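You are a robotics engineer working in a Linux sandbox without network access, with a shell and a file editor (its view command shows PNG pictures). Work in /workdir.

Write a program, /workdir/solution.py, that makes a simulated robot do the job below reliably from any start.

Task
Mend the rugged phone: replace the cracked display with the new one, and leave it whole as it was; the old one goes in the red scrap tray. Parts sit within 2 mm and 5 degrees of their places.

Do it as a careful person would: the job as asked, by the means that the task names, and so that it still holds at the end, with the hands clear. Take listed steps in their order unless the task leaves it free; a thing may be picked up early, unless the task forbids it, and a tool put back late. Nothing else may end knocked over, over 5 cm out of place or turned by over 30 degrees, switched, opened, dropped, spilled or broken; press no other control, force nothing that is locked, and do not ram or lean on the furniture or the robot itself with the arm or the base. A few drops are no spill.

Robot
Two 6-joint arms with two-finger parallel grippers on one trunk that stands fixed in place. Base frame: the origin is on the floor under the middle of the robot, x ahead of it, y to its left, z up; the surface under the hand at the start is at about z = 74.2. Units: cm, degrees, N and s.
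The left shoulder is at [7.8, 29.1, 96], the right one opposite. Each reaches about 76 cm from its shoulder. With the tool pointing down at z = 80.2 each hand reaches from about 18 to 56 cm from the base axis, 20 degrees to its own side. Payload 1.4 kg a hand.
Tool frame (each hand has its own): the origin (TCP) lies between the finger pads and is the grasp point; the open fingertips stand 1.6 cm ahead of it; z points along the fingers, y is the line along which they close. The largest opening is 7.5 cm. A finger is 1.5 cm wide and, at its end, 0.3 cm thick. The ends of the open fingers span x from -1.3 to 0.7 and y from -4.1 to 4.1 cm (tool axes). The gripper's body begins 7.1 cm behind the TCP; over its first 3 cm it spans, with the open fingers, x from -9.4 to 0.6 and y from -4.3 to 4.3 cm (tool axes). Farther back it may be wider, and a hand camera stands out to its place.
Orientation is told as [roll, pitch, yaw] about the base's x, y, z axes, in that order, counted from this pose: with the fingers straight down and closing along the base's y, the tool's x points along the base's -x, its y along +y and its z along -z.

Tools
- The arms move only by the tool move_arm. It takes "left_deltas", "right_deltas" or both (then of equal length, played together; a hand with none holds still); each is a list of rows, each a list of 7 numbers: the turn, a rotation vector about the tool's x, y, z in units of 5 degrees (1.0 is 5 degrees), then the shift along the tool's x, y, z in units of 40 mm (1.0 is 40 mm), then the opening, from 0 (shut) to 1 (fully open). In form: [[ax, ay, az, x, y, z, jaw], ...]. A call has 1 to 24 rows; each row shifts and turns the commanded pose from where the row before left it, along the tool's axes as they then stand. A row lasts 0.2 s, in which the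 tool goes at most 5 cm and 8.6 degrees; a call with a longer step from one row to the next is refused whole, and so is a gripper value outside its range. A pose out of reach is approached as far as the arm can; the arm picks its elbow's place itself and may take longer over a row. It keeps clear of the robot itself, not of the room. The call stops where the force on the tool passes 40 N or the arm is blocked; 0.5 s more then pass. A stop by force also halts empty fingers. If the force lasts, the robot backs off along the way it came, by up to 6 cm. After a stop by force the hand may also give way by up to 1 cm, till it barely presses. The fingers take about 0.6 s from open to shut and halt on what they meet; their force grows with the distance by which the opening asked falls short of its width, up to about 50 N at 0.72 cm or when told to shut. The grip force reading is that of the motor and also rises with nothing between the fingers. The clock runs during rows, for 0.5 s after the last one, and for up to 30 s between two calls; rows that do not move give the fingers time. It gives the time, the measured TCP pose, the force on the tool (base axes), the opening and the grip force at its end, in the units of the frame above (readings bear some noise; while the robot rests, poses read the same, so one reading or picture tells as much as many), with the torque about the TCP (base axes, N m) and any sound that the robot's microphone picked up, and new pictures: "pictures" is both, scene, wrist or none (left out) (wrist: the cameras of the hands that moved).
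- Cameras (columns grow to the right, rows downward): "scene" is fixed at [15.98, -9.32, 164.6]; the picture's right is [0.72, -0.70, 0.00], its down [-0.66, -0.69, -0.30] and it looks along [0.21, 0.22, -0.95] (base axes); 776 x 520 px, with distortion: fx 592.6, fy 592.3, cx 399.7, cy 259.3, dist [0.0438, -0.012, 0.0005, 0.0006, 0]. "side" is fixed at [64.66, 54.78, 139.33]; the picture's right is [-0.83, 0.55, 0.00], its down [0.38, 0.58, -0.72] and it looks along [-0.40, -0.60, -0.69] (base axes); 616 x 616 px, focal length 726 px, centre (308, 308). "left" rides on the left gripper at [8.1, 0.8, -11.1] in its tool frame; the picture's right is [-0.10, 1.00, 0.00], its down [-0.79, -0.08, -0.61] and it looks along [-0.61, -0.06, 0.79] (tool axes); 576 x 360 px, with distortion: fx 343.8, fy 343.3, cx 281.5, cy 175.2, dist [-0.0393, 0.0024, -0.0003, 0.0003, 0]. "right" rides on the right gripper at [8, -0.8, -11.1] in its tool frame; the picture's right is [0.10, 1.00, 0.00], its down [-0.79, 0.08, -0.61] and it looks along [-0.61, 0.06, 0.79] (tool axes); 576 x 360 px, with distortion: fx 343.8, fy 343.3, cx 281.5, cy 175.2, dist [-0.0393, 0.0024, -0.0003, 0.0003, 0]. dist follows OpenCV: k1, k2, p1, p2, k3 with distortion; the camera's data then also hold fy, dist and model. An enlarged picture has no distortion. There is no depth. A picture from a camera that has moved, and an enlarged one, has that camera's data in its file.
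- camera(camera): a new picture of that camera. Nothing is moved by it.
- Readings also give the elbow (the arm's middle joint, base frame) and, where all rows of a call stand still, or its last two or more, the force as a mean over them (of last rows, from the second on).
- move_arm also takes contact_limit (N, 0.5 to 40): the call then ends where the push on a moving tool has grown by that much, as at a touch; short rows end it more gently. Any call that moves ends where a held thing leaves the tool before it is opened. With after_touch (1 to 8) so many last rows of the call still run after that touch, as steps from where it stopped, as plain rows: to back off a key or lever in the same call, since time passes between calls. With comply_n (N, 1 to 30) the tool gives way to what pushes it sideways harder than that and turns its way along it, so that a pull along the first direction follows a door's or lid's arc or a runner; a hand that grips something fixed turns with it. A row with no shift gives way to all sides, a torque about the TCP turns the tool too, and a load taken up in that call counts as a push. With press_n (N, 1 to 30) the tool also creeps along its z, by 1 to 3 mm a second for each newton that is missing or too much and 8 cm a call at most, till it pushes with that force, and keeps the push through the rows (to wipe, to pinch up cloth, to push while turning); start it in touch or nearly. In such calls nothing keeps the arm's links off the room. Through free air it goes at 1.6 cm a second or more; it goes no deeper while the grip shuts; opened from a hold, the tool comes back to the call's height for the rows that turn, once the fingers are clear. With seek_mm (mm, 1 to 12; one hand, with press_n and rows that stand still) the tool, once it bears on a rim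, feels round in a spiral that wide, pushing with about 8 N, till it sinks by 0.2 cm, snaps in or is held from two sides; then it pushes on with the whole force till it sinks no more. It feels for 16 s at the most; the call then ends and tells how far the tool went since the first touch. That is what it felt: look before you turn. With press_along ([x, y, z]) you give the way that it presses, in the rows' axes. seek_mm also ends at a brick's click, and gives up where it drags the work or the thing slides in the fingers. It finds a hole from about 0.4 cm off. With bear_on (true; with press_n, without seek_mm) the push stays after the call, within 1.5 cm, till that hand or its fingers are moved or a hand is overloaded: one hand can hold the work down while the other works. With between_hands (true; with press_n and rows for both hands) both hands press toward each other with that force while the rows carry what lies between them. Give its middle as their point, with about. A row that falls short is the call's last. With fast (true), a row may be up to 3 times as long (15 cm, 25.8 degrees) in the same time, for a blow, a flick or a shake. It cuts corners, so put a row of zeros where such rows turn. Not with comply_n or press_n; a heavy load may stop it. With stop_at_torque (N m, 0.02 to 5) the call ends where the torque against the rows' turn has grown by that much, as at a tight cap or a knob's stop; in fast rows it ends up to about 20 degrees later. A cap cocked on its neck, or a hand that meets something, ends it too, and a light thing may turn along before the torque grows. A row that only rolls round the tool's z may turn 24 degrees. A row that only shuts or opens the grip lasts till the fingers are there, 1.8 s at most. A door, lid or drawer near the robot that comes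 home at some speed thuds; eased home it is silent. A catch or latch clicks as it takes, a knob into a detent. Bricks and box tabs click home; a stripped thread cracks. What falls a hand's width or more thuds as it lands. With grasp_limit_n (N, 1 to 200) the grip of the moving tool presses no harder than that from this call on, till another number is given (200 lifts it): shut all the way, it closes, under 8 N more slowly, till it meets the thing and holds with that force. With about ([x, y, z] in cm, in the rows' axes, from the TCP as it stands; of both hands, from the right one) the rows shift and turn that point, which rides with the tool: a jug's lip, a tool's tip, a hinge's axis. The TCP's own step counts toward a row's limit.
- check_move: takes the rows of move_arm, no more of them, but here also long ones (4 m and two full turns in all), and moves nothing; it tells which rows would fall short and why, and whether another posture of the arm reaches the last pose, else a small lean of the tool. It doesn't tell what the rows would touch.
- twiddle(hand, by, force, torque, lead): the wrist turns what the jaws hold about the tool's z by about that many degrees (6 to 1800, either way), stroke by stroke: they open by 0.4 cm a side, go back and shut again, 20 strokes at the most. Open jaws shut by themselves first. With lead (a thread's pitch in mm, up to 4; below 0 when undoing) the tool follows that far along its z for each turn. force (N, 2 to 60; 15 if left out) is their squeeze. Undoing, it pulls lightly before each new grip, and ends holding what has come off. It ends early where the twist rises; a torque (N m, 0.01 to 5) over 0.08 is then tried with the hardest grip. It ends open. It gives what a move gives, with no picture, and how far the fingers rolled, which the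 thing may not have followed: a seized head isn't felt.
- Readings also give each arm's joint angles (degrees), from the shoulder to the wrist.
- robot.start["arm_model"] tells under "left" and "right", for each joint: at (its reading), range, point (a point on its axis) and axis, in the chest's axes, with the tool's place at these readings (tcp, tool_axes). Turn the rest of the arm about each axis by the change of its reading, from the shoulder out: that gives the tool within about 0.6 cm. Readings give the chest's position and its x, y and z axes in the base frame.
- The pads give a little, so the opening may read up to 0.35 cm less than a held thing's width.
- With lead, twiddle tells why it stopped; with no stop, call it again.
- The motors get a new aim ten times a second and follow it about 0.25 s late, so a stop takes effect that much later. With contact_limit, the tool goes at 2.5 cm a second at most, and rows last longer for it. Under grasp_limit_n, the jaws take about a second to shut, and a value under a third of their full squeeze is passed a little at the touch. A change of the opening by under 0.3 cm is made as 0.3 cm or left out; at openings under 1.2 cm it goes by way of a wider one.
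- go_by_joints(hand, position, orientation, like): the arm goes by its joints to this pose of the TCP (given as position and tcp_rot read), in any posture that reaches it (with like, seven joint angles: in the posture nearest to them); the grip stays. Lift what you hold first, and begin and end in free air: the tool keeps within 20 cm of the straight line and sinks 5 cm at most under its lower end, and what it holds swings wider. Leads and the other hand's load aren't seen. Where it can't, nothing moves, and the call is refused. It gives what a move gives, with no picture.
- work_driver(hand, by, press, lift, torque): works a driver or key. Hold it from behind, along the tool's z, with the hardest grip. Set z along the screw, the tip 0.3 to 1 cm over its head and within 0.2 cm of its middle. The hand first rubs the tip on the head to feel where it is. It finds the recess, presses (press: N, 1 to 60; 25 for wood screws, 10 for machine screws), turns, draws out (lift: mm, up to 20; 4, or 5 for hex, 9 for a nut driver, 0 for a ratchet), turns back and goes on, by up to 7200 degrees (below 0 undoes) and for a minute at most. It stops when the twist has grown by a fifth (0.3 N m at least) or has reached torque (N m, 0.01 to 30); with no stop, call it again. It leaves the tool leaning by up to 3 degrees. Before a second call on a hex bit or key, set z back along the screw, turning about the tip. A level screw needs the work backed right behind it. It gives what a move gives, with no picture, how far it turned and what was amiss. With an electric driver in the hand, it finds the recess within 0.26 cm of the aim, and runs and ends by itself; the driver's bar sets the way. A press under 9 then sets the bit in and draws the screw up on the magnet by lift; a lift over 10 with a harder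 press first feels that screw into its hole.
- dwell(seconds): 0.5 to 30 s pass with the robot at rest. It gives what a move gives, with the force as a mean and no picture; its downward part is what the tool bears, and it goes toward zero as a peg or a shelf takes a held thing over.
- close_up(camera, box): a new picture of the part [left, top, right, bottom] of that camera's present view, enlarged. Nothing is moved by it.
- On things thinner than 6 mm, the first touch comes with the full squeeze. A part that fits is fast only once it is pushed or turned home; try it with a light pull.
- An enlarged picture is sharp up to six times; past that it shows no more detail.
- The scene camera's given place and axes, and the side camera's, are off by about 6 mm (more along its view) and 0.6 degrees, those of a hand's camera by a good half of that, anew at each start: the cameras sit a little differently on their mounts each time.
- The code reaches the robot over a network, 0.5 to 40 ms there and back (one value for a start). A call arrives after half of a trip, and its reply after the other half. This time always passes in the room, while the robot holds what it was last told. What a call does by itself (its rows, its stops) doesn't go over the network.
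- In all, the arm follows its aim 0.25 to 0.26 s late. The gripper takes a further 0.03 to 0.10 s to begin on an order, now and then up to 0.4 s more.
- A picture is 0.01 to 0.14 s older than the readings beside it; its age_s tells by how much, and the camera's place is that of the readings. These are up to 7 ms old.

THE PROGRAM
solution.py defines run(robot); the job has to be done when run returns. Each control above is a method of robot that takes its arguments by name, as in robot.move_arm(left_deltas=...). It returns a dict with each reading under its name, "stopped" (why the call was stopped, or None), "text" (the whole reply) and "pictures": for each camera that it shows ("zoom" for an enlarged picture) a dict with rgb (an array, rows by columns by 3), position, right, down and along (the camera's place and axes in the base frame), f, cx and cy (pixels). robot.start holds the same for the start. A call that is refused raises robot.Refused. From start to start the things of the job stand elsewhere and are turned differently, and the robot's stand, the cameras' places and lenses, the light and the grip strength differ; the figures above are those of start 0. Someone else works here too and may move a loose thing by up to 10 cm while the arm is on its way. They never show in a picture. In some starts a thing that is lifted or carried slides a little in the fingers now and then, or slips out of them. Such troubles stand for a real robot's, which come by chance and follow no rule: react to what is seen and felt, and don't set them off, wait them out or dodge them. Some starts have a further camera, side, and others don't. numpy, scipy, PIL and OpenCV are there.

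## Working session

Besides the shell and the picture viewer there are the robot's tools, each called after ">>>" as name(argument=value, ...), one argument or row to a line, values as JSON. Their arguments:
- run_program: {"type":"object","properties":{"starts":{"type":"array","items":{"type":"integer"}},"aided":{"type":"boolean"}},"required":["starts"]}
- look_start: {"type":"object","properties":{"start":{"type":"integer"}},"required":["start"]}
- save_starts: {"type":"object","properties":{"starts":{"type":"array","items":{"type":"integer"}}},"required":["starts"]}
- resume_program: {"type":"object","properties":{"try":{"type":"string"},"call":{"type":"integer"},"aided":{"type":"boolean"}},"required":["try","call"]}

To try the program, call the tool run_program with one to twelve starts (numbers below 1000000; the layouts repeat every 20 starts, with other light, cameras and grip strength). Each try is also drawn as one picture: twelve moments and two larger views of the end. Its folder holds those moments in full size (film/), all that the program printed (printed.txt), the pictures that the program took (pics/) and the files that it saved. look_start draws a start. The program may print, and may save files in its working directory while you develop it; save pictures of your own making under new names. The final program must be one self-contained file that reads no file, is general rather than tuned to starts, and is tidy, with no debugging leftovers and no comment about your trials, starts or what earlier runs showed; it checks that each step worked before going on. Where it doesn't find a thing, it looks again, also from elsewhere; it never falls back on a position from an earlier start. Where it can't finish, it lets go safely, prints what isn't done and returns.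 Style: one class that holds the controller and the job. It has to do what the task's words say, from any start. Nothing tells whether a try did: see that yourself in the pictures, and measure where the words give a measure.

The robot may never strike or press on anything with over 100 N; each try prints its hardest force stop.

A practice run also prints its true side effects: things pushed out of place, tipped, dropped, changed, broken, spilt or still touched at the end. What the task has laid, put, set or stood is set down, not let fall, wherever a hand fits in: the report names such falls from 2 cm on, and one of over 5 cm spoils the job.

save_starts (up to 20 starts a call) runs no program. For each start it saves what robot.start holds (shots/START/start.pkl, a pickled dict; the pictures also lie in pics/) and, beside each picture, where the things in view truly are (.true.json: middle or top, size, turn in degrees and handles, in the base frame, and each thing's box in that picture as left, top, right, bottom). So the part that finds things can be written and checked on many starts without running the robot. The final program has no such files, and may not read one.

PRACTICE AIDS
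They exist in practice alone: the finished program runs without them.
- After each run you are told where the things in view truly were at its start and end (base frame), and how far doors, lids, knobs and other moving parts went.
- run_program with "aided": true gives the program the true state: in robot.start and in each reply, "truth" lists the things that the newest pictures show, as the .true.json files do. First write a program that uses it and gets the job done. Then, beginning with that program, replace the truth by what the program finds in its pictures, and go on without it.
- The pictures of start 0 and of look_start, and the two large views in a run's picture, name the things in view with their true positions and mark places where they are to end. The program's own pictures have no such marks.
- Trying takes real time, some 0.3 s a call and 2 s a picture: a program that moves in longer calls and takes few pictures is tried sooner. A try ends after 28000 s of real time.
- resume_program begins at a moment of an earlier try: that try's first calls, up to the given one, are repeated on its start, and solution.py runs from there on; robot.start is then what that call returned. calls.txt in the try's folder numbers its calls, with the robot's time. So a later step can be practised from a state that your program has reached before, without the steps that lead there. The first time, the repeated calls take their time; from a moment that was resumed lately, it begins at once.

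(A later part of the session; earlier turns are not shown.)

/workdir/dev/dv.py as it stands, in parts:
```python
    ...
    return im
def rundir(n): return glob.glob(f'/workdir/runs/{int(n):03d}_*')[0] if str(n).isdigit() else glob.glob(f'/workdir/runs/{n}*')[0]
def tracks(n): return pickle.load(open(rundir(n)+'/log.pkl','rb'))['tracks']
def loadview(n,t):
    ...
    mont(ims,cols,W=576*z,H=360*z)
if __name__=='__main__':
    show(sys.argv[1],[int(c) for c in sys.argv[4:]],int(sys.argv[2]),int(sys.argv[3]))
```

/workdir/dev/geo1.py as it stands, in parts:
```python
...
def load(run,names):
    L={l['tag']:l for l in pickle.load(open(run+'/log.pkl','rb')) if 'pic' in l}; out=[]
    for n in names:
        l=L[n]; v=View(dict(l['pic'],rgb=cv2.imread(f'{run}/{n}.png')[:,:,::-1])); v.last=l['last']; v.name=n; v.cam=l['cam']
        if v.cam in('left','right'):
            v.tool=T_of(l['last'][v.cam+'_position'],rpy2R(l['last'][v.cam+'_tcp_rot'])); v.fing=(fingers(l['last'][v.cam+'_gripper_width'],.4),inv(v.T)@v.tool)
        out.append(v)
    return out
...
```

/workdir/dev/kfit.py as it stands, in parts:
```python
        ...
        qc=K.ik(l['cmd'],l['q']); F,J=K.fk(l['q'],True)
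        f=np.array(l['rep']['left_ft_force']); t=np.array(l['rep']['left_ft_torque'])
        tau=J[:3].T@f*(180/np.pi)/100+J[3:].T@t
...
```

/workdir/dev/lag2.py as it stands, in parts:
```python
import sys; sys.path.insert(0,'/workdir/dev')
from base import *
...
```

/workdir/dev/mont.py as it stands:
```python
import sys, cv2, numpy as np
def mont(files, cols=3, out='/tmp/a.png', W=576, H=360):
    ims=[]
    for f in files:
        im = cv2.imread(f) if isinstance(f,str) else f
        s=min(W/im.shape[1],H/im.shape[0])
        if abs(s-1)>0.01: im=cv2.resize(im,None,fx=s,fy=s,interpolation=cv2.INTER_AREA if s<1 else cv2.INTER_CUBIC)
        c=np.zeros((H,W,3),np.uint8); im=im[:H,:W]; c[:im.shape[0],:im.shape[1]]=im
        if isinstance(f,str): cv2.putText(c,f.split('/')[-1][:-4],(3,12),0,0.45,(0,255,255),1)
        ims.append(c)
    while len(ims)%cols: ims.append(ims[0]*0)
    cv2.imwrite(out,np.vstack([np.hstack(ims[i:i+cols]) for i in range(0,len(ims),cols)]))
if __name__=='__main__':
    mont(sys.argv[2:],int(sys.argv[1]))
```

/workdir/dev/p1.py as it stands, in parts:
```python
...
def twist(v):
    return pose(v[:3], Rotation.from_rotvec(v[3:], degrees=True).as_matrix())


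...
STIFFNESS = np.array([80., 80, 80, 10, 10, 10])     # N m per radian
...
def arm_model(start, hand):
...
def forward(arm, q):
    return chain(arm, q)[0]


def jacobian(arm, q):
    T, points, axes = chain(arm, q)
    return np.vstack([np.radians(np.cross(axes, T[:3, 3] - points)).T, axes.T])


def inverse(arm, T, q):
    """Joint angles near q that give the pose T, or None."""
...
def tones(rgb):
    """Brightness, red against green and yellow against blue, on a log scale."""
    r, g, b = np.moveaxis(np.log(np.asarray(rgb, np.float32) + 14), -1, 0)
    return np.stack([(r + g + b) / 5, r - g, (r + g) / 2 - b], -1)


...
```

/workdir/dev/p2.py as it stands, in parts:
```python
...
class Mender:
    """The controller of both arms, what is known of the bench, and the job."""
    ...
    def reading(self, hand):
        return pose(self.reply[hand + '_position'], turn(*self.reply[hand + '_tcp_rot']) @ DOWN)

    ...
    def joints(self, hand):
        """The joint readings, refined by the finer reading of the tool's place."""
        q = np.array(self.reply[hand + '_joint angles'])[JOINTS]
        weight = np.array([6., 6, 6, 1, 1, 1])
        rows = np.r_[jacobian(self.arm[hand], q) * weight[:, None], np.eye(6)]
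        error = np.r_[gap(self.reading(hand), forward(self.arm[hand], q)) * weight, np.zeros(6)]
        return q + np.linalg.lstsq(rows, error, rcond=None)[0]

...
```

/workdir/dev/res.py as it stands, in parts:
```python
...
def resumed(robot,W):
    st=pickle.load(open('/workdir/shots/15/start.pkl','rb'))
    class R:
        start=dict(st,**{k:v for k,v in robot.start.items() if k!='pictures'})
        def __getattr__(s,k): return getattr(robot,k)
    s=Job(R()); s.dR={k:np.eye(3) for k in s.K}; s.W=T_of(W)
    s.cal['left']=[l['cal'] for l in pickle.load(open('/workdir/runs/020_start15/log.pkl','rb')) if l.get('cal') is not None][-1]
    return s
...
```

View /tmp/a.png

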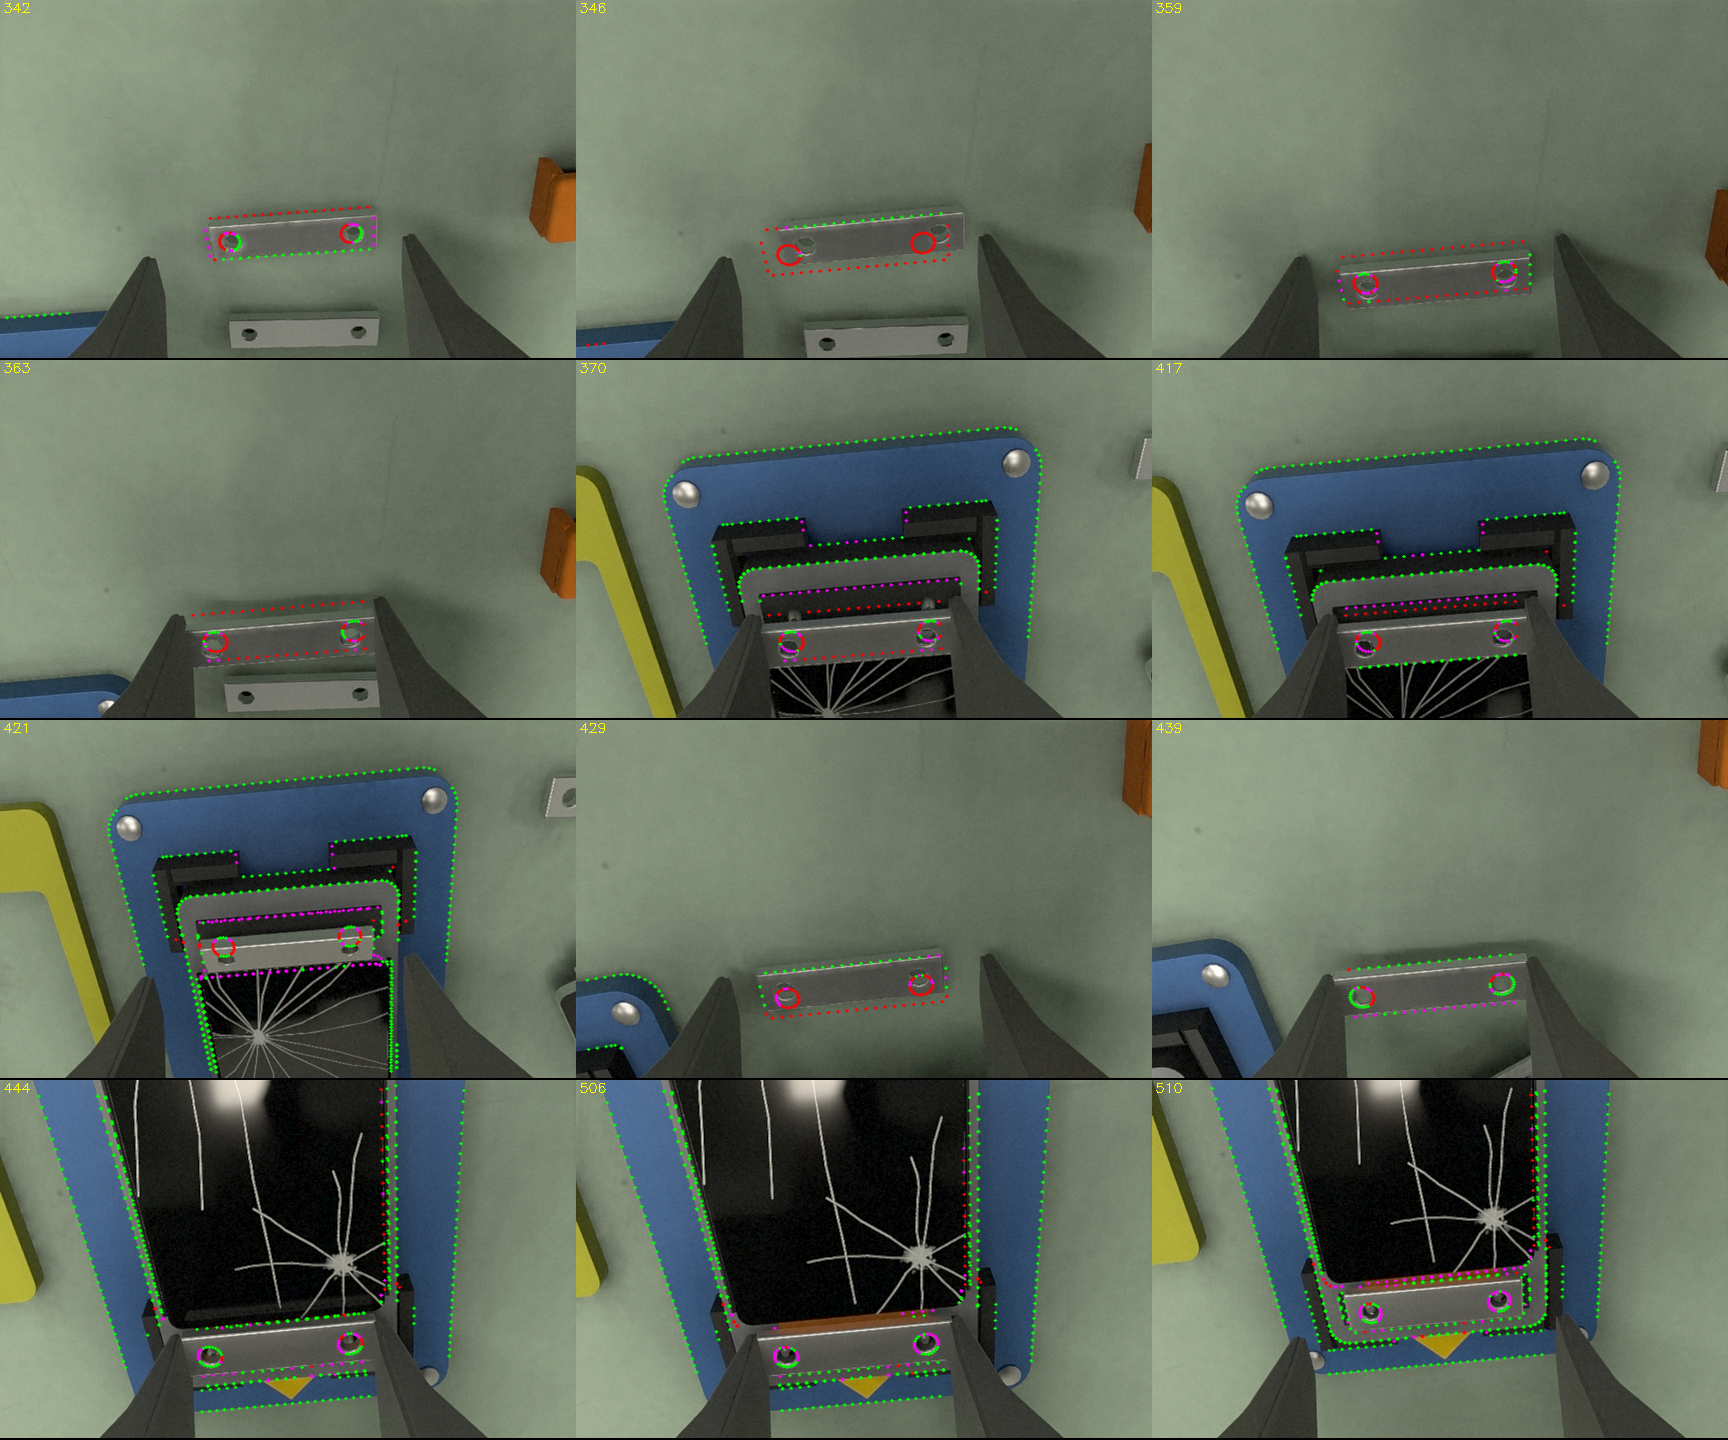

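```bash
cd /workdir; cat > dev/mv.py <<'EOF'
from dv import *
def replay(n,hand='left',aim0=None):
    """commanded poses from rows"""
    L=pickle.load(open(rundir(n)+'/log.pkl','rb'))['calls']; return L
st=pickle.load(open('/workdir/shots/15/start.pkl','rb'))
class R: start=st
def aims(n,state,hand='left'):
    m=Mender(R); m.aim=pickle.load(open('/workdir/runs/'+state,'rb'))['aim'] if state else m.aim; out=[]
    for c in replay(n):
        m.reply=c['rep']; rows=c['kw'].get(hand+'_deltas')
        if rows is None: continue
        for r in rows: m.aim[hand]=m.aim[hand]@twist(np.r_[np.multiply(r[3:6],4),np.multiply(r[:3],5)])
        q=m.joints(hand); out.append(dict(n=c['n'],q=q,qc=inverse(m.arm[hand],m.aim[hand],q),T=m.reading(hand),A=m.aim[hand],rows=len(rows)))
    return out
if __name__=='__main__':
    O=aims(sys.argv[1],sys.argv[2])
    for a,b in zip(O,O[1:]):
        if int(sys.argv[3])<=b['n']<=int(sys.argv[4]): print(b['n'],b['rows'],b['T'][:3,3],'dq',b['q']-a['q'],'cmd-q0',b['qc']-a['q'],'lag',b['qc']-b['q'])
    print(b['q'])
EOF
python3 dev/mv.py 27 026_start15/state0339.pkl 440 468; python3 dev/mv.py 27 026_start15/state0339.pkl 364 376; python3 -c "
import pickle
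for f in('026_start15/state0223','026_start15/state0339','027_start15/state0421','027_start15/state0510'): print(pickle.load(open('runs/'+f+'.pkl','rb'))['friction']['left'].round(2))"
```

```text
440 13 [44.26  4.59 80.23] dq [  0.92  30.6  -63.69  32.19  -0.     4.41] cmd-q0 [  1.    31.41 -65.08  33.45  -0.11   4.74] lag [ 0.08  0.81 -1.39  1.27 -0.11  0.32]
442 4 [43.71  4.66 79.22] dq [ 0.23 -0.33  3.06 -2.3  -0.12  0.11] cmd-q0 [ 0.6  -2.2   3.73 -2.9  -0.87  0.84] lag [ 0.37 -1.87  0.67 -0.6  -0.75  0.72]
443 1 [43.73  4.73 79.07] dq [-0.03  0.08  0.18 -0.21  0.24  0.29] cmd-q0 [-0.01 -0.32 -0.15 -0.02  0.96  0.79] lag [ 0.02 -0.41 -0.33  0.19  0.72  0.5 ]
445 1 [44.21  4.61 79.32] dq [-0.32  0.23 -1.11  0.1  -0.44 -0.31] cmd-q0 [-0.75  1.38 -1.44 -0.77 -1.18 -0.94] lag [-0.43  1.15 -0.34 -0.87 -0.74 -0.63]
446 1 [44.14  4.55 79.35] dq [ 0.09 -0.11  0.14 -0.06 -0.09 -0.11] cmd-q0 [ 0.   -2.06  1.64 -1.01 -0.95 -0.09] lag [-0.09 -1.96  1.5  -0.95 -0.86  0.02]
447 1 [44.02  4.62 79.11] dq [ 0.06 -0.07  0.69 -0.47  0.19  0.13] cmd-q0 [ 0.   -1.94  1.5  -0.93  0.8   0.82] lag [-0.06 -1.87  0.82 -0.47  0.61  0.69]
448 1 [44.07  4.61 79.33] dq [-0.01  0.27 -1.    0.95  0.09  0.2 ] cmd-q0 [ 0.    1.34 -1.19  1.23  0.75  0.75] lag [ 0.01  1.08 -0.2   0.28  0.67  0.55]
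449 1 [44.12  4.59 79.42] dq [-0.05 -0.17  0.1  -0.12 -0.12 -0.02] cmd-q0 [ 0.   -2.13  1.79 -1.31 -0.07 -0.07] lag [ 0.05 -1.96  1.69 -1.19  0.04 -0.05]
450 1 [44.15  4.6  79.41] dq [-0.03 -0.05  0.1  -0.13 -0.02 -0.02] cmd-q0 [ 0.   -1.99  1.83 -1.31 -0.07 -0.07] lag [ 0.03 -1.95  1.73 -1.18 -0.06 -0.05]
452 1 [43.95  4.78 78.9 ] dq [-0.01 -0.09  1.4  -1.06  0.16 -0.01] cmd-q0 [ 0.   -2.05  2.   -1.4   0.96 -0.07] lag [ 0.01 -1.95  0.6  -0.33  0.8  -0.06]
453 1 [43.88  4.78 78.85] dq [ 0.05  0.2  -0.22  0.28  0.02  0.03] cmd-q0 [ 0.    1.26 -1.52  1.36  0.83 -0.07] lag [-0.05  1.07 -1.3   1.07  0.81 -0.1 ]
454 1 [43.83  4.86 78.96] dq [-0.03 -0.07 -0.1   0.38  0.05 -0.02] cmd-q0 [ 0.   -2.07 -1.35  1.14  0.97 -0.07] lag [ 0.03 -2.01 -1.25  0.76  0.92 -0.05]
455 1 [43.86  4.83 79.09] dq [ 0.14 -0.13 -0.11  0.11  0.34  0.02] cmd-q0 [ 0.   -2.05 -1.29  0.74  0.9  -0.07] lag [-0.13 -1.92 -1.18  0.63  0.55 -0.09]
456 1 [44.11  4.69 79.01] dq [-0.2   0.24 -0.32 -0.46 -0.55 -0.1 ] cmd-q0 [-0.76  1.18 -1.18 -0.98 -1.39 -0.85] lag [-0.56  0.94 -0.85 -0.53 -0.85 -0.75]
457 1 [44.2   4.67 79.28] dq [-0.02 -0.21 -0.25  0.26  0.05 -0.01] cmd-q0 [-0.01 -2.09  1.05  1.11  0.85 -0.08] lag [ 0.01 -1.88  1.3   0.85  0.79 -0.07]
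459 1 [43.94  4.84 79.32] dq [-0.01  0.01  0.01  0.73  0.   -0.01] cmd-q0 [-0.01 -2.04  1.74  1.    0.92 -0.08] lag [ 0.   -2.05  1.73  0.27  0.91 -0.07]
460 1 [43.72  5.02 78.98] dq [ 0.01 -0.09  1.01 -0.53  0.18  0.  ] cmd-q0 [-0.01 -2.17  1.98 -1.36  0.93 -0.08] lag [-0.02 -2.08  0.97 -0.83  0.75 -0.08]
461 1 [43.8   4.94 79.09] dq [-0.    0.07 -0.41  0.19 -0.11 -0.  ] cmd-q0 [-0.01 -2.02 -1.37  0.73 -0.01 -0.08] lag [-0.   -2.09 -0.96  0.54  0.1  -0.07]
462 1 [43.81  4.93 79.07] dq [ 0.06  0.    0.02 -0.07  0.17  0.03] cmd-q0 [-0.01 -0.47  0.04 -0.08  0.86 -0.08] lag [-0.07 -0.47  0.01 -0.01  0.69 -0.11]
463 1 [43.83  4.94 79.07] dq [-0.02  0.01 -0.02  0.    0.03 -0.  ] cmd-q0 [-0.01 -0.47  0.04 -0.08  0.84 -0.08] lag [ 0.01 -0.48  0.06 -0.08  0.81 -0.07]
465 1 [43.79  4.87 79.05] dq [ 0.07  0.14 -0.2   0.13 -0.11 -0.02] cmd-q0 [-0.01  1.66 -1.86  0.81 -0.02 -0.08] lag [-0.07  1.52 -1.66  0.69  0.09 -0.05]
466 1 [44.24  4.66 78.99] dq [-0.17  0.74 -1.38  0.   -0.32 -0.18] cmd-q0 [-0.75  1.68 -1.63 -0.85 -1.16 -0.86] lag [-0.58  0.94 -0.26 -0.85 -0.84 -0.68]
467 1 [44.25  4.66 79.03] dq [ 0.03 -0.21  0.28 -0.22  0.11  0.01] cmd-q0 [-0.01 -2.07  1.89 -1.01  0.93  0.67] lag [-0.04 -1.86  1.6  -0.78  0.82  0.66]
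[48.27 54.19 73.29 53.88 89.85 47.18]
364 10 [32.1   4.73 80.1 ] dq [  6.35  12.86 -29.35  16.28  -0.33   6.82] cmd-q0 [  6.5   13.07 -29.94  17.02  -0.31   7.4 ] lag [ 0.16  0.21 -0.58  0.74  0.02  0.58]
366 3 [32.14  4.74 79.23] dq [-0.27  2.23 -1.3   0.51 -0.39  0.4 ] cmd-q0 [-0.59  3.15 -2.3   1.14 -0.98  0.94] lag [-0.32  0.92 -0.99  0.63 -0.59  0.53]
367 1 [32.13  4.62 79.23] dq [ 0.32 -0.08  0.05 -0.21  0.36 -0.03] cmd-q0 [ 0.78 -0.39 -0.15 -0.06  0.94 -0.03] lag [ 0.46 -0.31 -0.2   0.15  0.58 -0.  ]
368 1 [32.12  4.63 79.19] dq [-0.01  0.06  0.01 -0.01 -0.03 -0.01] cmd-q0 [-0.01  1.37 -0.15 -0.06 -0.02 -0.03] lag [ 0.    1.31 -0.15 -0.05  0.01 -0.03]
369 1 [32.09  4.7  79.1 ] dq [-0.04  0.14  0.02  0.02  0.02 -0.03] cmd-q0 [-0.01  1.37 -0.15 -0.06 -0.02 -0.03] lag [ 0.03  1.23 -0.17 -0.08 -0.04 -0.01]
371 1 [32.11  4.69 79.13] dq [ 0.01 -0.07  0.01 -0.02  0.07  0.06] cmd-q0 [-0.01 -0.36 -0.15 -0.06  0.78  0.65] lag [-0.02 -0.29 -0.16 -0.05  0.72  0.59]
372 1 [32.24  4.66 78.81] dq [-0.08  0.21  0.4  -1.05  0.02 -0.04] cmd-q0 [-0.01  1.49  1.05 -1.28  0.73 -0.03] lag [ 0.07  1.29  0.66 -0.24  0.72  0.01]
373 1 [32.14  4.61 78.72] dq [ 0.07  0.37 -0.32  0.34 -0.21 -0.02] cmd-q0 [-0.01  1.48 -1.37  1.18 -0.81 -0.03] lag [-0.08  1.11 -1.05  0.84 -0.6  -0.01]
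374 1 [32.18  4.61 78.69] dq [ 0.04  0.04 -0.03 -0.07  0.19  0.02] cmd-q0 [-0.01  1.44 -0.15 -0.06  0.88 -0.03] lag [-0.05  1.41 -0.12  0.01  0.69 -0.05]
375 1 [32.19  4.62 78.68] dq [-0.02  0.03 -0.02  0.01  0.   -0.01] cmd-q0 [-0.01  1.57 -0.15 -0.06  0.79 -0.03] lag [ 0.01  1.53 -0.13 -0.07  0.78 -0.02]
376 1 [32.24  4.63 78.69] dq [-0.07  0.   -0.03 -0.01 -0.01  0.02] cmd-q0 [-0.01  1.65 -0.15 -0.06  0.77  0.65] lag [ 0.06  1.65 -0.11 -0.06  0.78  0.64]
[48.27 54.19 73.29 53.88 89.85 47.18]
[[0.5  1.35 0.8  0.6  0.62 0.62]
 [0.5  1.8  1.   0.62 0.62 0.62]]
[[0.52 1.07 0.84 0.76 0.62 0.53]
 [0.47 2.18 1.17 0.58 0.68 0.63]]
[[0.5  1.34 0.87 0.71 0.6  0.56]
 [0.51 1.93 1.16 0.84 0.77 0.76]]
[[0.49 1.35 0.93 0.71 0.75 0.63]
 [0.53 1.88 1.32 0.53 0.72 0.68]]
```

```bash
cd /workdir; cat dev/lag2.py | head -40; cat > /tmp/t.py <<'EOF'
import sys; sys.path.insert(0,'/workdir/dev')
from mv import *
O=aims(27,'026_start15/state0339.pkl'); L={c['n']:c for c in replay(27)}; arm=arm_model(st,'left')
for a,b in zip(O,O[1:]):
    if 440<=b['n']<=468 or 364<=b['n']<=376:
        r=L[b['n']]['rep']; J=jacobian(arm,b['q']); tau=np.degrees(J[:3].T@r['left_ft_force'])/100+J[3:].T@r['left_ft_torque']
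        lag=-np.degrees(tau/STIFFNESS); e=lag-(b['qc']-b['q'])
        print(b['n'],'dq',(b['q']-a['q'])[1:4],'lag',(b['qc']-b['q'])[1:4],'lagF',lag[1:4],'err',e,'cart',(J@e))
EOF
python3 /tmp/t.py
```

```text
import sys; sys.path.insert(0,'/workdir/dev')
from base import *
import pickle
np.set_printoptions(precision=2,suppress=True,linewidth=170)
st=pickle.load(open('shots/15/start.pkl','rb')); K=Kin(st,'left')
D=pickle.load(open('runs/010_start15/data.pkl','rb'))
for d in D[:22]:
    print(d['qs'][-1]-d['q'], np.array(d['rep']['left_position']), d['rep']['left_tcp_rot'])
L=np.array([d['qs'][-1]-d['q'] for d in D])
for a,b in((0,10),(10,65),(65,120)):
    E=np.array([K.fk(d['qs'][-1]-L[a:b].mean(0))[:3,3]-d['rep']['left_position'] for d in D[a:b]])
    print(L[a:b].mean(0),L[a:b].std(0),E.std(0))
D=pickle.load(open('runs/006_start15/data.pkl','rb'))
for d in D[:34]+D[-28:]:
    print(d['tag'],d['Ts'][-1][:3,3],d['rep']['left_position'],d['rep']['left_joint angles'])
364 dq [ 12.86 -29.35  16.28] lag [ 0.21 -0.58  0.74] lagF [-0.26 -0.5  -2.25] err [ 0.16 -0.47  0.08 -2.99 -1.35  0.17] cart [ 0.7  -1.24  0.13 -3.19 -1.73  0.02]
366 dq [ 2.23 -1.3   0.51] lag [ 0.92 -0.99  0.63] lagF [-0.41 -1.22 -6.85] err [ 0.21 -1.33 -0.23 -7.49  0.15  0.63] cart [ 2.76 -2.43  0.31 -5.61 -7.09  0.42]
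367 dq [-0.08  0.05 -0.21] lag [-0.31 -0.2   0.15] lagF [-0.04  0.1   0.81] err [-0.23  0.27  0.3   0.65 -1.31  0.31] cart [-0.56  0.13 -0.14 -0.22  1.77  0.58]
368 dq [ 0.06  0.01 -0.01] lag [ 1.31 -0.15 -0.05] lagF [ 0.21 -0.16 -2.15] err [-0.29 -1.11 -0.01 -2.1   1.    0.17] cart [ 1.24 -0.43  0.46 -1.28 -3.12  0.43]
369 dq [0.14 0.02 0.02] lag [ 1.23 -0.17 -0.08] lagF [ 0.36 -0.12 -2.71] err [-0.04 -0.87  0.05 -2.63  0.15  0.06] cart [ 1.06 -0.8   0.3  -2.08 -2.75  0.1 ]
371 dq [-0.07  0.01 -0.02] lag [-0.29 -0.16 -0.05] lagF [0.05 0.28 1.76] err [ 0.07  0.34  0.43  1.81 -0.85 -0.45] cart [-1.06  0.54 -0.16  0.98  2.54 -0.5 ]
372 dq [ 0.21  0.4  -1.05] lag [ 1.29  0.66 -0.24] lagF [0.19 0.28 1.03] err [-0.06 -1.09 -0.38  1.26 -0.36 -0.15] cart [-0.   -0.07  0.88 -0.42  0.07 -0.08]
373 dq [ 0.37 -0.32  0.34] lag [ 1.11 -1.05  0.84] lagF [-0.35 -1.07 -6.05] err [ 0.03 -1.46 -0.02 -6.89  0.46  0.68] cart [ 2.64 -2.09  0.37 -4.97 -6.75  0.64]
374 dq [ 0.04 -0.03 -0.07] lag [ 1.41 -0.12  0.01] lagF [ 0.31 -0.46 -4.82] err [-0.04 -1.1  -0.34 -4.83 -0.34  0.77] cart [ 1.93 -1.76  0.43 -4.24 -4.62  0.82]
375 dq [ 0.03 -0.02  0.01] lag [ 1.53 -0.13 -0.07] lagF [ 0.27 -0.66 -5.93] err [-0.24 -1.26 -0.53 -5.86  0.42  0.48] cart [ 2.63 -1.86  0.48 -4.56 -6.17  0.71]
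376 dq [ 0.   -0.03 -0.01] lag [ 1.65 -0.11 -0.06] lagF [ 0.62 -0.41 -5.8 ] err [-0.2  -1.02 -0.29 -5.75  0.14  0.08] cart [ 2.35 -1.73  0.29 -4.39 -5.53  0.28]
440 dq [ 30.6  -63.69  32.19] lag [ 0.81 -1.39  1.27] lagF [-0.38 -0.64 -3.99] err [ 0.18 -1.18  0.75 -5.25 -0.88  0.46] cart [ 1.63 -1.48  0.31 -3.68 -4.43  0.29]
442 dq [-0.33  3.06 -2.3 ] lag [-1.87  0.67 -0.6 ] lagF [0.88 1.54 9.73] err [-0.22  2.74  0.87 10.32  0.46 -1.48] cart [-4.61  3.26 -1.66  7.59 11.7  -1.27]
443 dq [ 0.08  0.18 -0.21] lag [-0.41 -0.33  0.19] lagF [0.42 0.63 3.7 ] err [ 0.06  0.83  0.96  3.51 -0.46 -0.63] cart [-1.99  1.04 -0.7   2.34  4.78 -0.69]
445 dq [ 0.23 -1.11  0.1 ] lag [ 1.15 -0.34 -0.87] lagF [ -0.98  -1.72 -11.19] err [  0.3   -2.13  -1.38 -10.32   0.55   1.18] cart [  4.81  -3.05   1.42  -6.61 -12.16   0.88]
446 dq [-0.11  0.14 -0.06] lag [-1.96  1.5  -0.95] lagF [0.41 0.85 5.89] err [ 0.06  2.37 -0.65  6.84  0.86 -0.67] cart [-2.66  1.88 -1.16  5.13  6.91 -0.72]
447 dq [-0.07  0.69 -0.47] lag [-1.87  0.82 -0.47] lagF [ 1.04  1.72 10.5 ] err [ 0.24  2.92  0.9  10.97 -0.5  -1.58] cart [-5.26  2.88 -1.79  7.17 12.93 -1.82]
448 dq [ 0.27 -1.    0.95] lag [ 1.08 -0.2   0.28] lagF [ -0.83  -1.53 -10.07] err [ -0.3   -1.91  -1.34 -10.34   0.04   0.39] cart [  4.92  -2.69   1.23  -6.95 -11.68   0.69]
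449 dq [-0.17  0.1  -0.12] lag [-1.96  1.69 -1.19] lagF [0.44 0.88 5.92] err [ 0.19  2.4  -0.82  7.11 -0.42 -0.45] cart [-2.94  1.47 -1.04  4.11  7.67 -0.64]
450 dq [-0.05  0.1  -0.13] lag [-1.95  1.73 -1.18] lagF [0.25 1.01 8.05] err [-0.24  2.19 -0.71  9.23  0.83 -0.83] cart [-3.32  2.55 -0.83  6.2   8.76 -0.59]
452 dq [-0.09  1.4  -1.06] lag [-1.95  0.6  -0.33] lagF [0.44 1.2  8.78] err [-0.19  2.39  0.61  9.11  0.22 -1.  ] cart [-4.04  2.75 -1.42  6.4  10.28 -0.81]
453 dq [ 0.2  -0.22  0.28] lag [ 1.07 -1.3   1.07] lagF [-0.64 -1.02 -6.13] err [ 0.06 -1.71  0.28 -7.2  -0.92  0.8 ] cart [ 2.74 -2.07  0.73 -5.22 -6.94  0.75]
454 dq [-0.07 -0.1   0.38] lag [-2.01 -1.25  0.76] lagF [-0.45 -0.41 -1.41] err [-0.25  1.56  0.84 -2.16 -0.18 -0.1 ] cart [ 0.09  0.13 -1.63 -0.04  0.29  0.16]
455 dq [-0.13 -0.11  0.11] lag [-1.92 -1.18  0.63] lagF [-0.38  0.24  4.08] err [ 0.15  1.54  1.42  3.46 -0.39 -0.33] cart [-2.39  1.19 -1.42  2.97  5.71 -0.48]
456 dq [ 0.24 -0.32 -0.46] lag [ 0.94 -0.85 -0.53] lagF [ -0.79  -1.63 -11.17] err [  0.29  -1.73  -0.77 -10.64   0.85   1.59] cart [  4.61  -2.86   0.84  -6.   -11.72   1.3 ]
457 dq [-0.21 -0.25  0.26] lag [-1.88  1.3   0.85] lagF [0.52 1.27 9.34] err [-0.1   2.4  -0.03  8.49 -0.07 -1.12] cart [-3.61  2.31 -1.26  5.5   9.36 -1.02]
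459 dq [0.01 0.01 0.73] lag [-2.05  1.73  0.27] lagF [0.44 1.06 7.68] err [ 0.07  2.48 -0.67  7.42 -0.66 -0.56] cart [-3.12  1.61 -1.09  4.15  8.27 -0.62]
460 dq [-0.09  1.01 -0.53] lag [-2.08  0.97 -0.83] lagF [ 0.51  1.38 10.01] err [ 0.16  2.6   0.4  10.84 -0.61 -0.88] cart [-4.9   2.64 -1.27  6.55 12.21 -1.02]
461 dq [ 0.07 -0.41  0.19] lag [-2.09 -0.96  0.54] lagF [-0.66 -0.54 -1.52] err [ 0.13  1.43  0.43 -2.06 -0.49  0.17] cart [ 0.06 -0.33 -1.36 -0.52  0.08  0.05]
462 dq [ 0.    0.02 -0.07] lag [-0.47  0.01 -0.01] lagF [-0.3  -0.16  0.04] err [ 0.32  0.18 -0.17  0.04 -1.37  0.28] cart [-0.33 -0.58 -0.02 -1.15  0.74 -0.01]
463 dq [ 0.01 -0.02  0.  ] lag [-0.48  0.06 -0.08] lagF [0.36 0.36 1.48] err [ 0.31  0.84  0.3   1.56 -1.36  0.19] cart [-1.25 -0.02 -0.58  0.22  3.02 -0.1 ]
465 dq [ 0.14 -0.2   0.13] lag [ 1.52 -1.66  0.69] lagF [ -0.87  -1.61 -10.55] err [  0.26  -2.39   0.05 -11.24  -0.94   1.15] cart [  4.36  -3.25   1.    -7.76 -11.18   0.91]
466 dq [ 0.74 -1.38  0.  ] lag [ 0.94 -0.26 -0.85] lagF [-0.7  -1.29 -8.58] err [ 0.43 -1.64 -1.03 -7.73  0.92  1.1 ] cart [ 3.6  -2.32  1.05 -4.51 -9.4   0.67]
467 dq [-0.21  0.28 -0.22] lag [-1.86  1.6  -0.78] lagF [0.85 1.27 7.48] err [ 0.3   2.71 -0.33  8.26 -1.24 -1.01] cart [-3.83  1.66 -1.35  4.37  9.78 -1.31]
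```

```bash
cd /workdir; tail -30 runs/010_start15/solution.py; tail -25 runs/011_start15/solution.py; python3 dev/lag2.py | head -26
```

```text
    return np.c_[p['cx']+p['f']*x, p['cy']+p.get('fy', p['f'])*y]
def qest(K, rep, h):
    qr=np.array(rep[h+'_joint angles'])[JI]; q=qr.copy()
    p=np.array(rep[h+'_position']); R=rpy2R(rep[h+'_tcp_rot'])
    for _ in range(2):
        F,J=K.fk(q,True)
        e=np.r_[p-F[:3,3],Rot.from_matrix(R@F[:3,:3].T).as_rotvec(degrees=True)]
        w=np.r_[[6.]*3,[1.]*3]
        q+=np.linalg.lstsq(np.r_[J*w[:,None],np.eye(6)],np.r_[e*w,qr-q],rcond=None)[0]
    return q
def run(robot):
    d = Dev(robot); K = Kin(robot.start,'left'); h='left'
    d.go('right', [([28,-38,97],None,None)], 'away')
    d.go('left', [([35,4.5,90],rpy2R([0,0,0]),None),([35,4.5,81.5],None,None)], 'above')
    q0 = K.ik(T_of(*d.cmd[h]), np.array(d.last['left_joint angles'])[JI])
    data=[]; rng=np.random.default_rng(1)
    D=np.array([.6,1.,.9,.5,.6,.7])
    def send(qs, tag):
        rows=d.rows(h,[(T[:3,3],T[:3,:3],None) for T in map(K.fk,qs)],5,8.5)
        qb=qest(K,d.last,h)
        d.last=robot.move_arm(left_deltas=rows)
        data.append(dict(tag=tag,qs=np.array(qs),qb=qb,q=qest(K,d.last,h),rep={k:v for k,v in d.last.items() if k not in('pictures','truth')},q0=q0))
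    one=np.array([1,-1,1,-1,1,1.])
    Dd=np.array([.6,1.5,1.,.5,.7,.6])
    for i in range(120):
        c=q0+(rng.uniform(-1,1,6)*0.4 if i>=10 else 0)
        back=c-one*(2*Dd+1.2)
        n=1 if i<65 else 3
        send([(back+qest(K,d.last,h))/2]+[back]*3+[back+(c-back)*(k+1)/n for k in range(n)]+[c]*5,'s')
    pickle.dump(data,open('data.pkl','wb')); d.save()
    finally: s.save()
def go(s,h):
    s.send('right',[T_of([28,-38,97],rpy2R([0,0,0]))])
    s.send(h,[T_of([26,4.5,90],rpy2R([0,0,0]))]); s.calibrate(h)
    parts=['orange','grey','bezel']
    for name,x,z,park in(('orange',6.67,2.9,(6,-10)),('grey',-6.67,2.9,(0,-10)),('bezel',0,2.45,(0,10))):
        if name=='bezel': park=(-15,0)
        sol=model(parts=parts)
        s.line(h,s.at(h,[x,0,z+1.6+4])); s.fix(h,sol,True,name=name+'_a')
        s.line(h,s.at(h,[x,0,z+1.6+1.4])); s.settle(h,s.at(h,[x,0,z+1.6+1.4]),verbose=name=='orange'); s.fix(h,sol,name=name+'_b')
        T=s.at(h,[x,0,z+1.6+1.4]); s.settle(h,T); s.stat(h,'hover',T)
        T=s.at(h,[x,0,z+1.6]); s.line(h,T,.5); s.stat(h,'down',T); s.settle(h,T); s.stat(h,'down',T); s.fix(h,sol,name=name+'_c')
        s.relax(h); s.grip(h,0,grasp_limit_n=15); s.stat(h,'shut',T); s.view(h,name+'_d')
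        for dz in(.3,.8,1.5,4):
            T=s.at(h,[x,0,z+1.6+dz]); s.line(h,T,.5); s.stat(h,'up',T); s.view(h,name+f'_u{dz}')
        s.view(h,name+'_full',box=None)
        parts.remove(name)
        T=s.at(h,[*park,z+1.6+4]); s.line(h,T,3)
        low=dict(orange=2.2,grey=2.2,bezel=2.35)[name]
        T=s.at(h,[*park,z+1.6-low+1]); s.line(h,T); s.view(h,name+'_p0')
        T=s.at(h,[*park,z+1.6-low]); s.line(h,T,.5); s.stat(h,'park',T); s.view(h,name+'_p1')
        s.grip(h,7.5); s.view(h,name+'_p2'); s.line(h,s.at(h,[*park,z+1.6+4])); s.view(h,name+'_p3')
    k=0
    for p,r in(((-6,0,7),(0,0,0)),((0,0,7),(0,0,0)),((5,0,6.5),(0,0,0)),((6,0,6.5),(0,0,-80)),((0,0,7),(0,0,-80)),((-6,0,6.5),(0,0,-80)),((-6,0,6.5),(0,0,60))):
        s.line(h,s.at(h,p,r),3); s.view(h,f'in{k}'); s.view(h,f'in{k}z',box=[200,50,360,150]); k+=1
[ 0.37 -1.53  0.54 -0.68  0.62  0.42] [34.77  4.79 80.79] [0.5, 1.7, 0.0]
[ 0.25 -1.54  0.64 -0.77  0.61  0.76] [34.74  4.75 80.82] [0.5, 1.7, -0.5]
[ 0.19 -1.88  1.05 -0.84  0.6   0.48] [34.82  4.62 80.74] [0.5, 1.7, -0.3]
[ 0.26 -1.76  0.74 -0.76  0.6   0.27] [34.75  4.71 80.71] [0.6, 1.8, 0.0]
[ 0.51 -1.66  0.65 -0.45  0.7   0.64] [34.92  4.78 80.73] [0.3, 1.6, -0.1]
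[ 0.3  -1.88  1.26 -1.06  0.52  0.53] [34.91  4.67 80.82] [0.6, 1.7, -0.2]
[ 0.35 -1.97  1.15 -0.96  0.6   0.56] [34.88  4.71 80.73] [0.6, 1.8, -0.2]
[ 0.3  -1.5   0.67 -0.81  0.6   0.53] [34.77  4.75 80.85] [0.5, 1.7, -0.2]
[ 0.37 -1.65  0.49 -0.51  0.61  0.62] [34.78  4.8  80.68] [0.5, 1.7, -0.2]
[ 0.47 -1.69  0.75 -0.74  0.72  0.77] [34.85  4.81 80.76] [0.4, 1.8, -0.3]
[ 0.29 -1.66  0.42 -0.38  0.64  0.47] [34.66  4.75 80.54] [0.6, 2.1, -0.2]
[ 0.51 -1.66  0.62 -0.59  0.77  0.78] [34.89  4.64 80.72] [0.3, 1.3, -0.5]
[ 0.31 -1.87  1.02 -1.01  0.71  0.59] [34.83  4.69 80.67] [0.3, 2.1, -0.2]
[ 0.35 -1.71  0.94 -0.88  0.7   0.41] [34.94  4.78 80.86] [0.3, 1.6, 0.6]
[ 0.42 -1.63  0.64 -0.65  0.63  0.54] [34.62  4.51 80.63] [0.3, 1.9, -0.1]
[ 0.4  -1.65  0.72 -0.76  0.5   0.56] [34.79  4.85 80.94] [0.7, 1.6, 0.2]
[ 0.36 -1.73  0.78 -0.6   0.68  0.78] [35.17  4.82 80.7 ] [0.3, 1.3, 0.2]
[ 0.47 -1.85  1.22 -1.16  0.68  0.84] [34.79  4.8  80.88] [0.6, 1.9, -0.2]
[ 0.38 -2.04  1.15 -0.95  0.63  0.72] [34.75  4.96 80.5 ] [0.8, 2.5, 0.2]
[ 0.46 -1.61  0.55 -0.47  0.56  0.62] [34.88  5.14 80.85] [0.9, 1.6, 0.1]
[ 0.4  -1.6   0.4  -0.58  0.62  0.8 ] [34.83  5.06 80.9 ] [0.7, 1.5, -0.4]
[ 0.5  -1.77  0.65 -0.68  0.53  0.75] [34.63  5.15 80.56] [0.8, 2.5, 0.0]
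[ 0.34 -1.71  0.79 -0.76  0.62  0.56] [0.09 0.15 0.25 0.17 0.05 0.14] [0.06 0.06 0.05]
[ 0.41 -1.83  0.85 -0.71  0.66  0.68] [0.1  0.17 0.27 0.22 0.09 0.11] [0.06 0.07 0.07]
[ 0.51 -1.89  0.9  -0.8   0.62  0.62] [0.09 0.17 0.24 0.18 0.12 0.11] [0.05 0.07 0.07]
zero [38.   4.5 84. ] [37.9, 4.63, 83.9] [34.9, 43.6, 0.0, 76.7, 60.0, 89.9, 34.8]
```

```bash
cd /workdir; cat > /tmp/t.py <<'EOF'
import sys; sys.path.insert(0,'/workdir/dev')
from mv import *
arm=arm_model(st,'left'); D=[]
for n,s in((27,'026_start15/state0339.pkl'),):
    O=aims(n,s)
    for a,b in zip(O,O[1:]): D.append((b['q'],b['q']-a['q'],b['qc']-b['q'],b['rows']))
for n in(11,12,13,20,22):
    try: L=pickle.load(open(rundir(n)+'/log.pkl','rb'))
    except: continue
    for l in L:
        if l.get('h')=='left' and l['tag'] in('line','settle') and 'qb' in l:
            qc=inverse(arm,l['cmd'],l['q'])
            if qc is not None: D.append((l['q'],l['q']-l['qb'],qc-l['q'],2))
Q,dq,lag,rows=(np.array(x) for x in zip(*D)); r=np.array([np.linalg.norm(forward(arm,q)[:2,3]-arm['point'][0,:2]) for q in Q])
for j in range(6):
    for s in(1,-1):
        out=''
        for lo,hi in((15,30),(30,37),(37,42),(42,50)):
            k=(s*dq[:,j]>.25)&(s*lag[:,j]>0)&(r>lo)&(r<=hi)&(np.abs(lag).max(1)<3)&(np.abs(dq).max(1)<8)
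            out+=f'  r{lo}: n={k.sum():3d} {np.median(s*lag[k,j]) if k.any() else 0:.2f}±{np.std(lag[k,j]) if k.any() else 0:.2f}'
        print(j,s,out)
EOF
python3 /tmp/t.py
```

```text
0 1   r15: n=  2 0.62±0.15  r30: n=  7 0.33±0.16  r37: n=  1 0.64±0.00  r42: n=  6 0.32±0.17
0 -1   r15: n=  2 0.45±0.20  r30: n=  6 0.37±0.07  r37: n=  1 0.23±0.00  r42: n= 17 0.41±0.11
1 1   r15: n= 16 1.06±0.20  r30: n= 16 1.11±0.17  r37: n=  5 1.27±0.12  r42: n= 30 1.36±0.23
1 -1   r15: n=  7 1.58±0.28  r30: n= 15 1.67±0.39  r37: n=  5 1.78±0.16  r42: n=  9 1.84±0.28
2 1   r15: n=  9 0.68±0.20  r30: n= 15 0.83±0.16  r37: n= 12 0.90±0.22  r42: n= 35 0.76±0.37
2 -1   r15: n=  6 1.00±0.17  r30: n= 12 0.88±0.26  r37: n=  9 0.87±0.23  r42: n= 42 1.04±0.47
3 1   r15: n=  6 0.66±0.17  r30: n= 12 0.66±0.22  r37: n=  8 0.45±0.58  r42: n= 35 0.81±0.48
3 -1   r15: n= 16 0.69±0.38  r30: n= 22 0.75±0.84  r37: n= 10 1.09±0.49  r42: n= 38 0.50±0.25
4 1   r15: n=  0 0.00±0.00  r30: n= 12 0.61±0.17  r37: n=  5 0.64±0.07  r42: n= 10 0.62±0.14
4 -1   r15: n=  0 0.00±0.00  r30: n=  7 0.59±0.13  r37: n=  3 0.70±0.30  r42: n= 17 0.75±0.13
5 1   r15: n=  3 0.62±0.32  r30: n=  5 0.53±0.08  r37: n=  4 0.50±0.31  r42: n=  7 0.50±0.17
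5 -1   r15: n=  3 0.76±0.22  r30: n=  2 0.45±0.02  r37: n=  2 0.52±0.05  r42: n= 11 0.63±0.12
```

```bash
cd /workdir; cat > /tmp/t.py <<'EOF'
import sys; sys.path.insert(0,'/workdir/dev')
from dv import *
ims=[]
for n,y in((342,180),(359,215),(363,215),(370,200),(417,200),(421,160),(439,205),(506,215),(510,165)):
    im=cv2.imread(f'runs/027_start15/v{n:04d}.png')[y:y+130,170:400]; ims.append(cv2.resize(im,None,fx=3,fy=3,interpolation=cv2.INTER_CUBIC))
for n,y in((342,180),(359,215),(363,215)):
    im=cv2.imread(f'runs/027_start15/v{n:04d}.png')[y:y+130,170:400]; t=tones(im[:,:,::-1]); g=np.clip(128+(-t[...,1]*1+0*t[...,2])*600-40,0,255).astype(np.uint8)
    ims.append(cv2.resize(cv2.cvtColor(g,8),None,fx=3,fy=3,interpolation=cv2.INTER_CUBIC))
    print(t[55:65,110:120].mean((0,1)),t[5:15,110:120].mean((0,1)),t[5:15,110:120].std((0,1)))
mont(ims,3,W=690,H=390)
EOF
rm -f /tmp/a.png; python3 /tmp/t.py
```

```text
[ 2.59 -0.    0.08] [ 2.75 -0.12  0.15] [0.01 0.01 0.01]
[2.45 0.   0.09] [ 2.61 -0.12  0.14] [0.01 0.01 0.01]
[ 2.44 -0.    0.08] [ 2.66 -0.12  0.14] [0.02 0.01 0.01]
```

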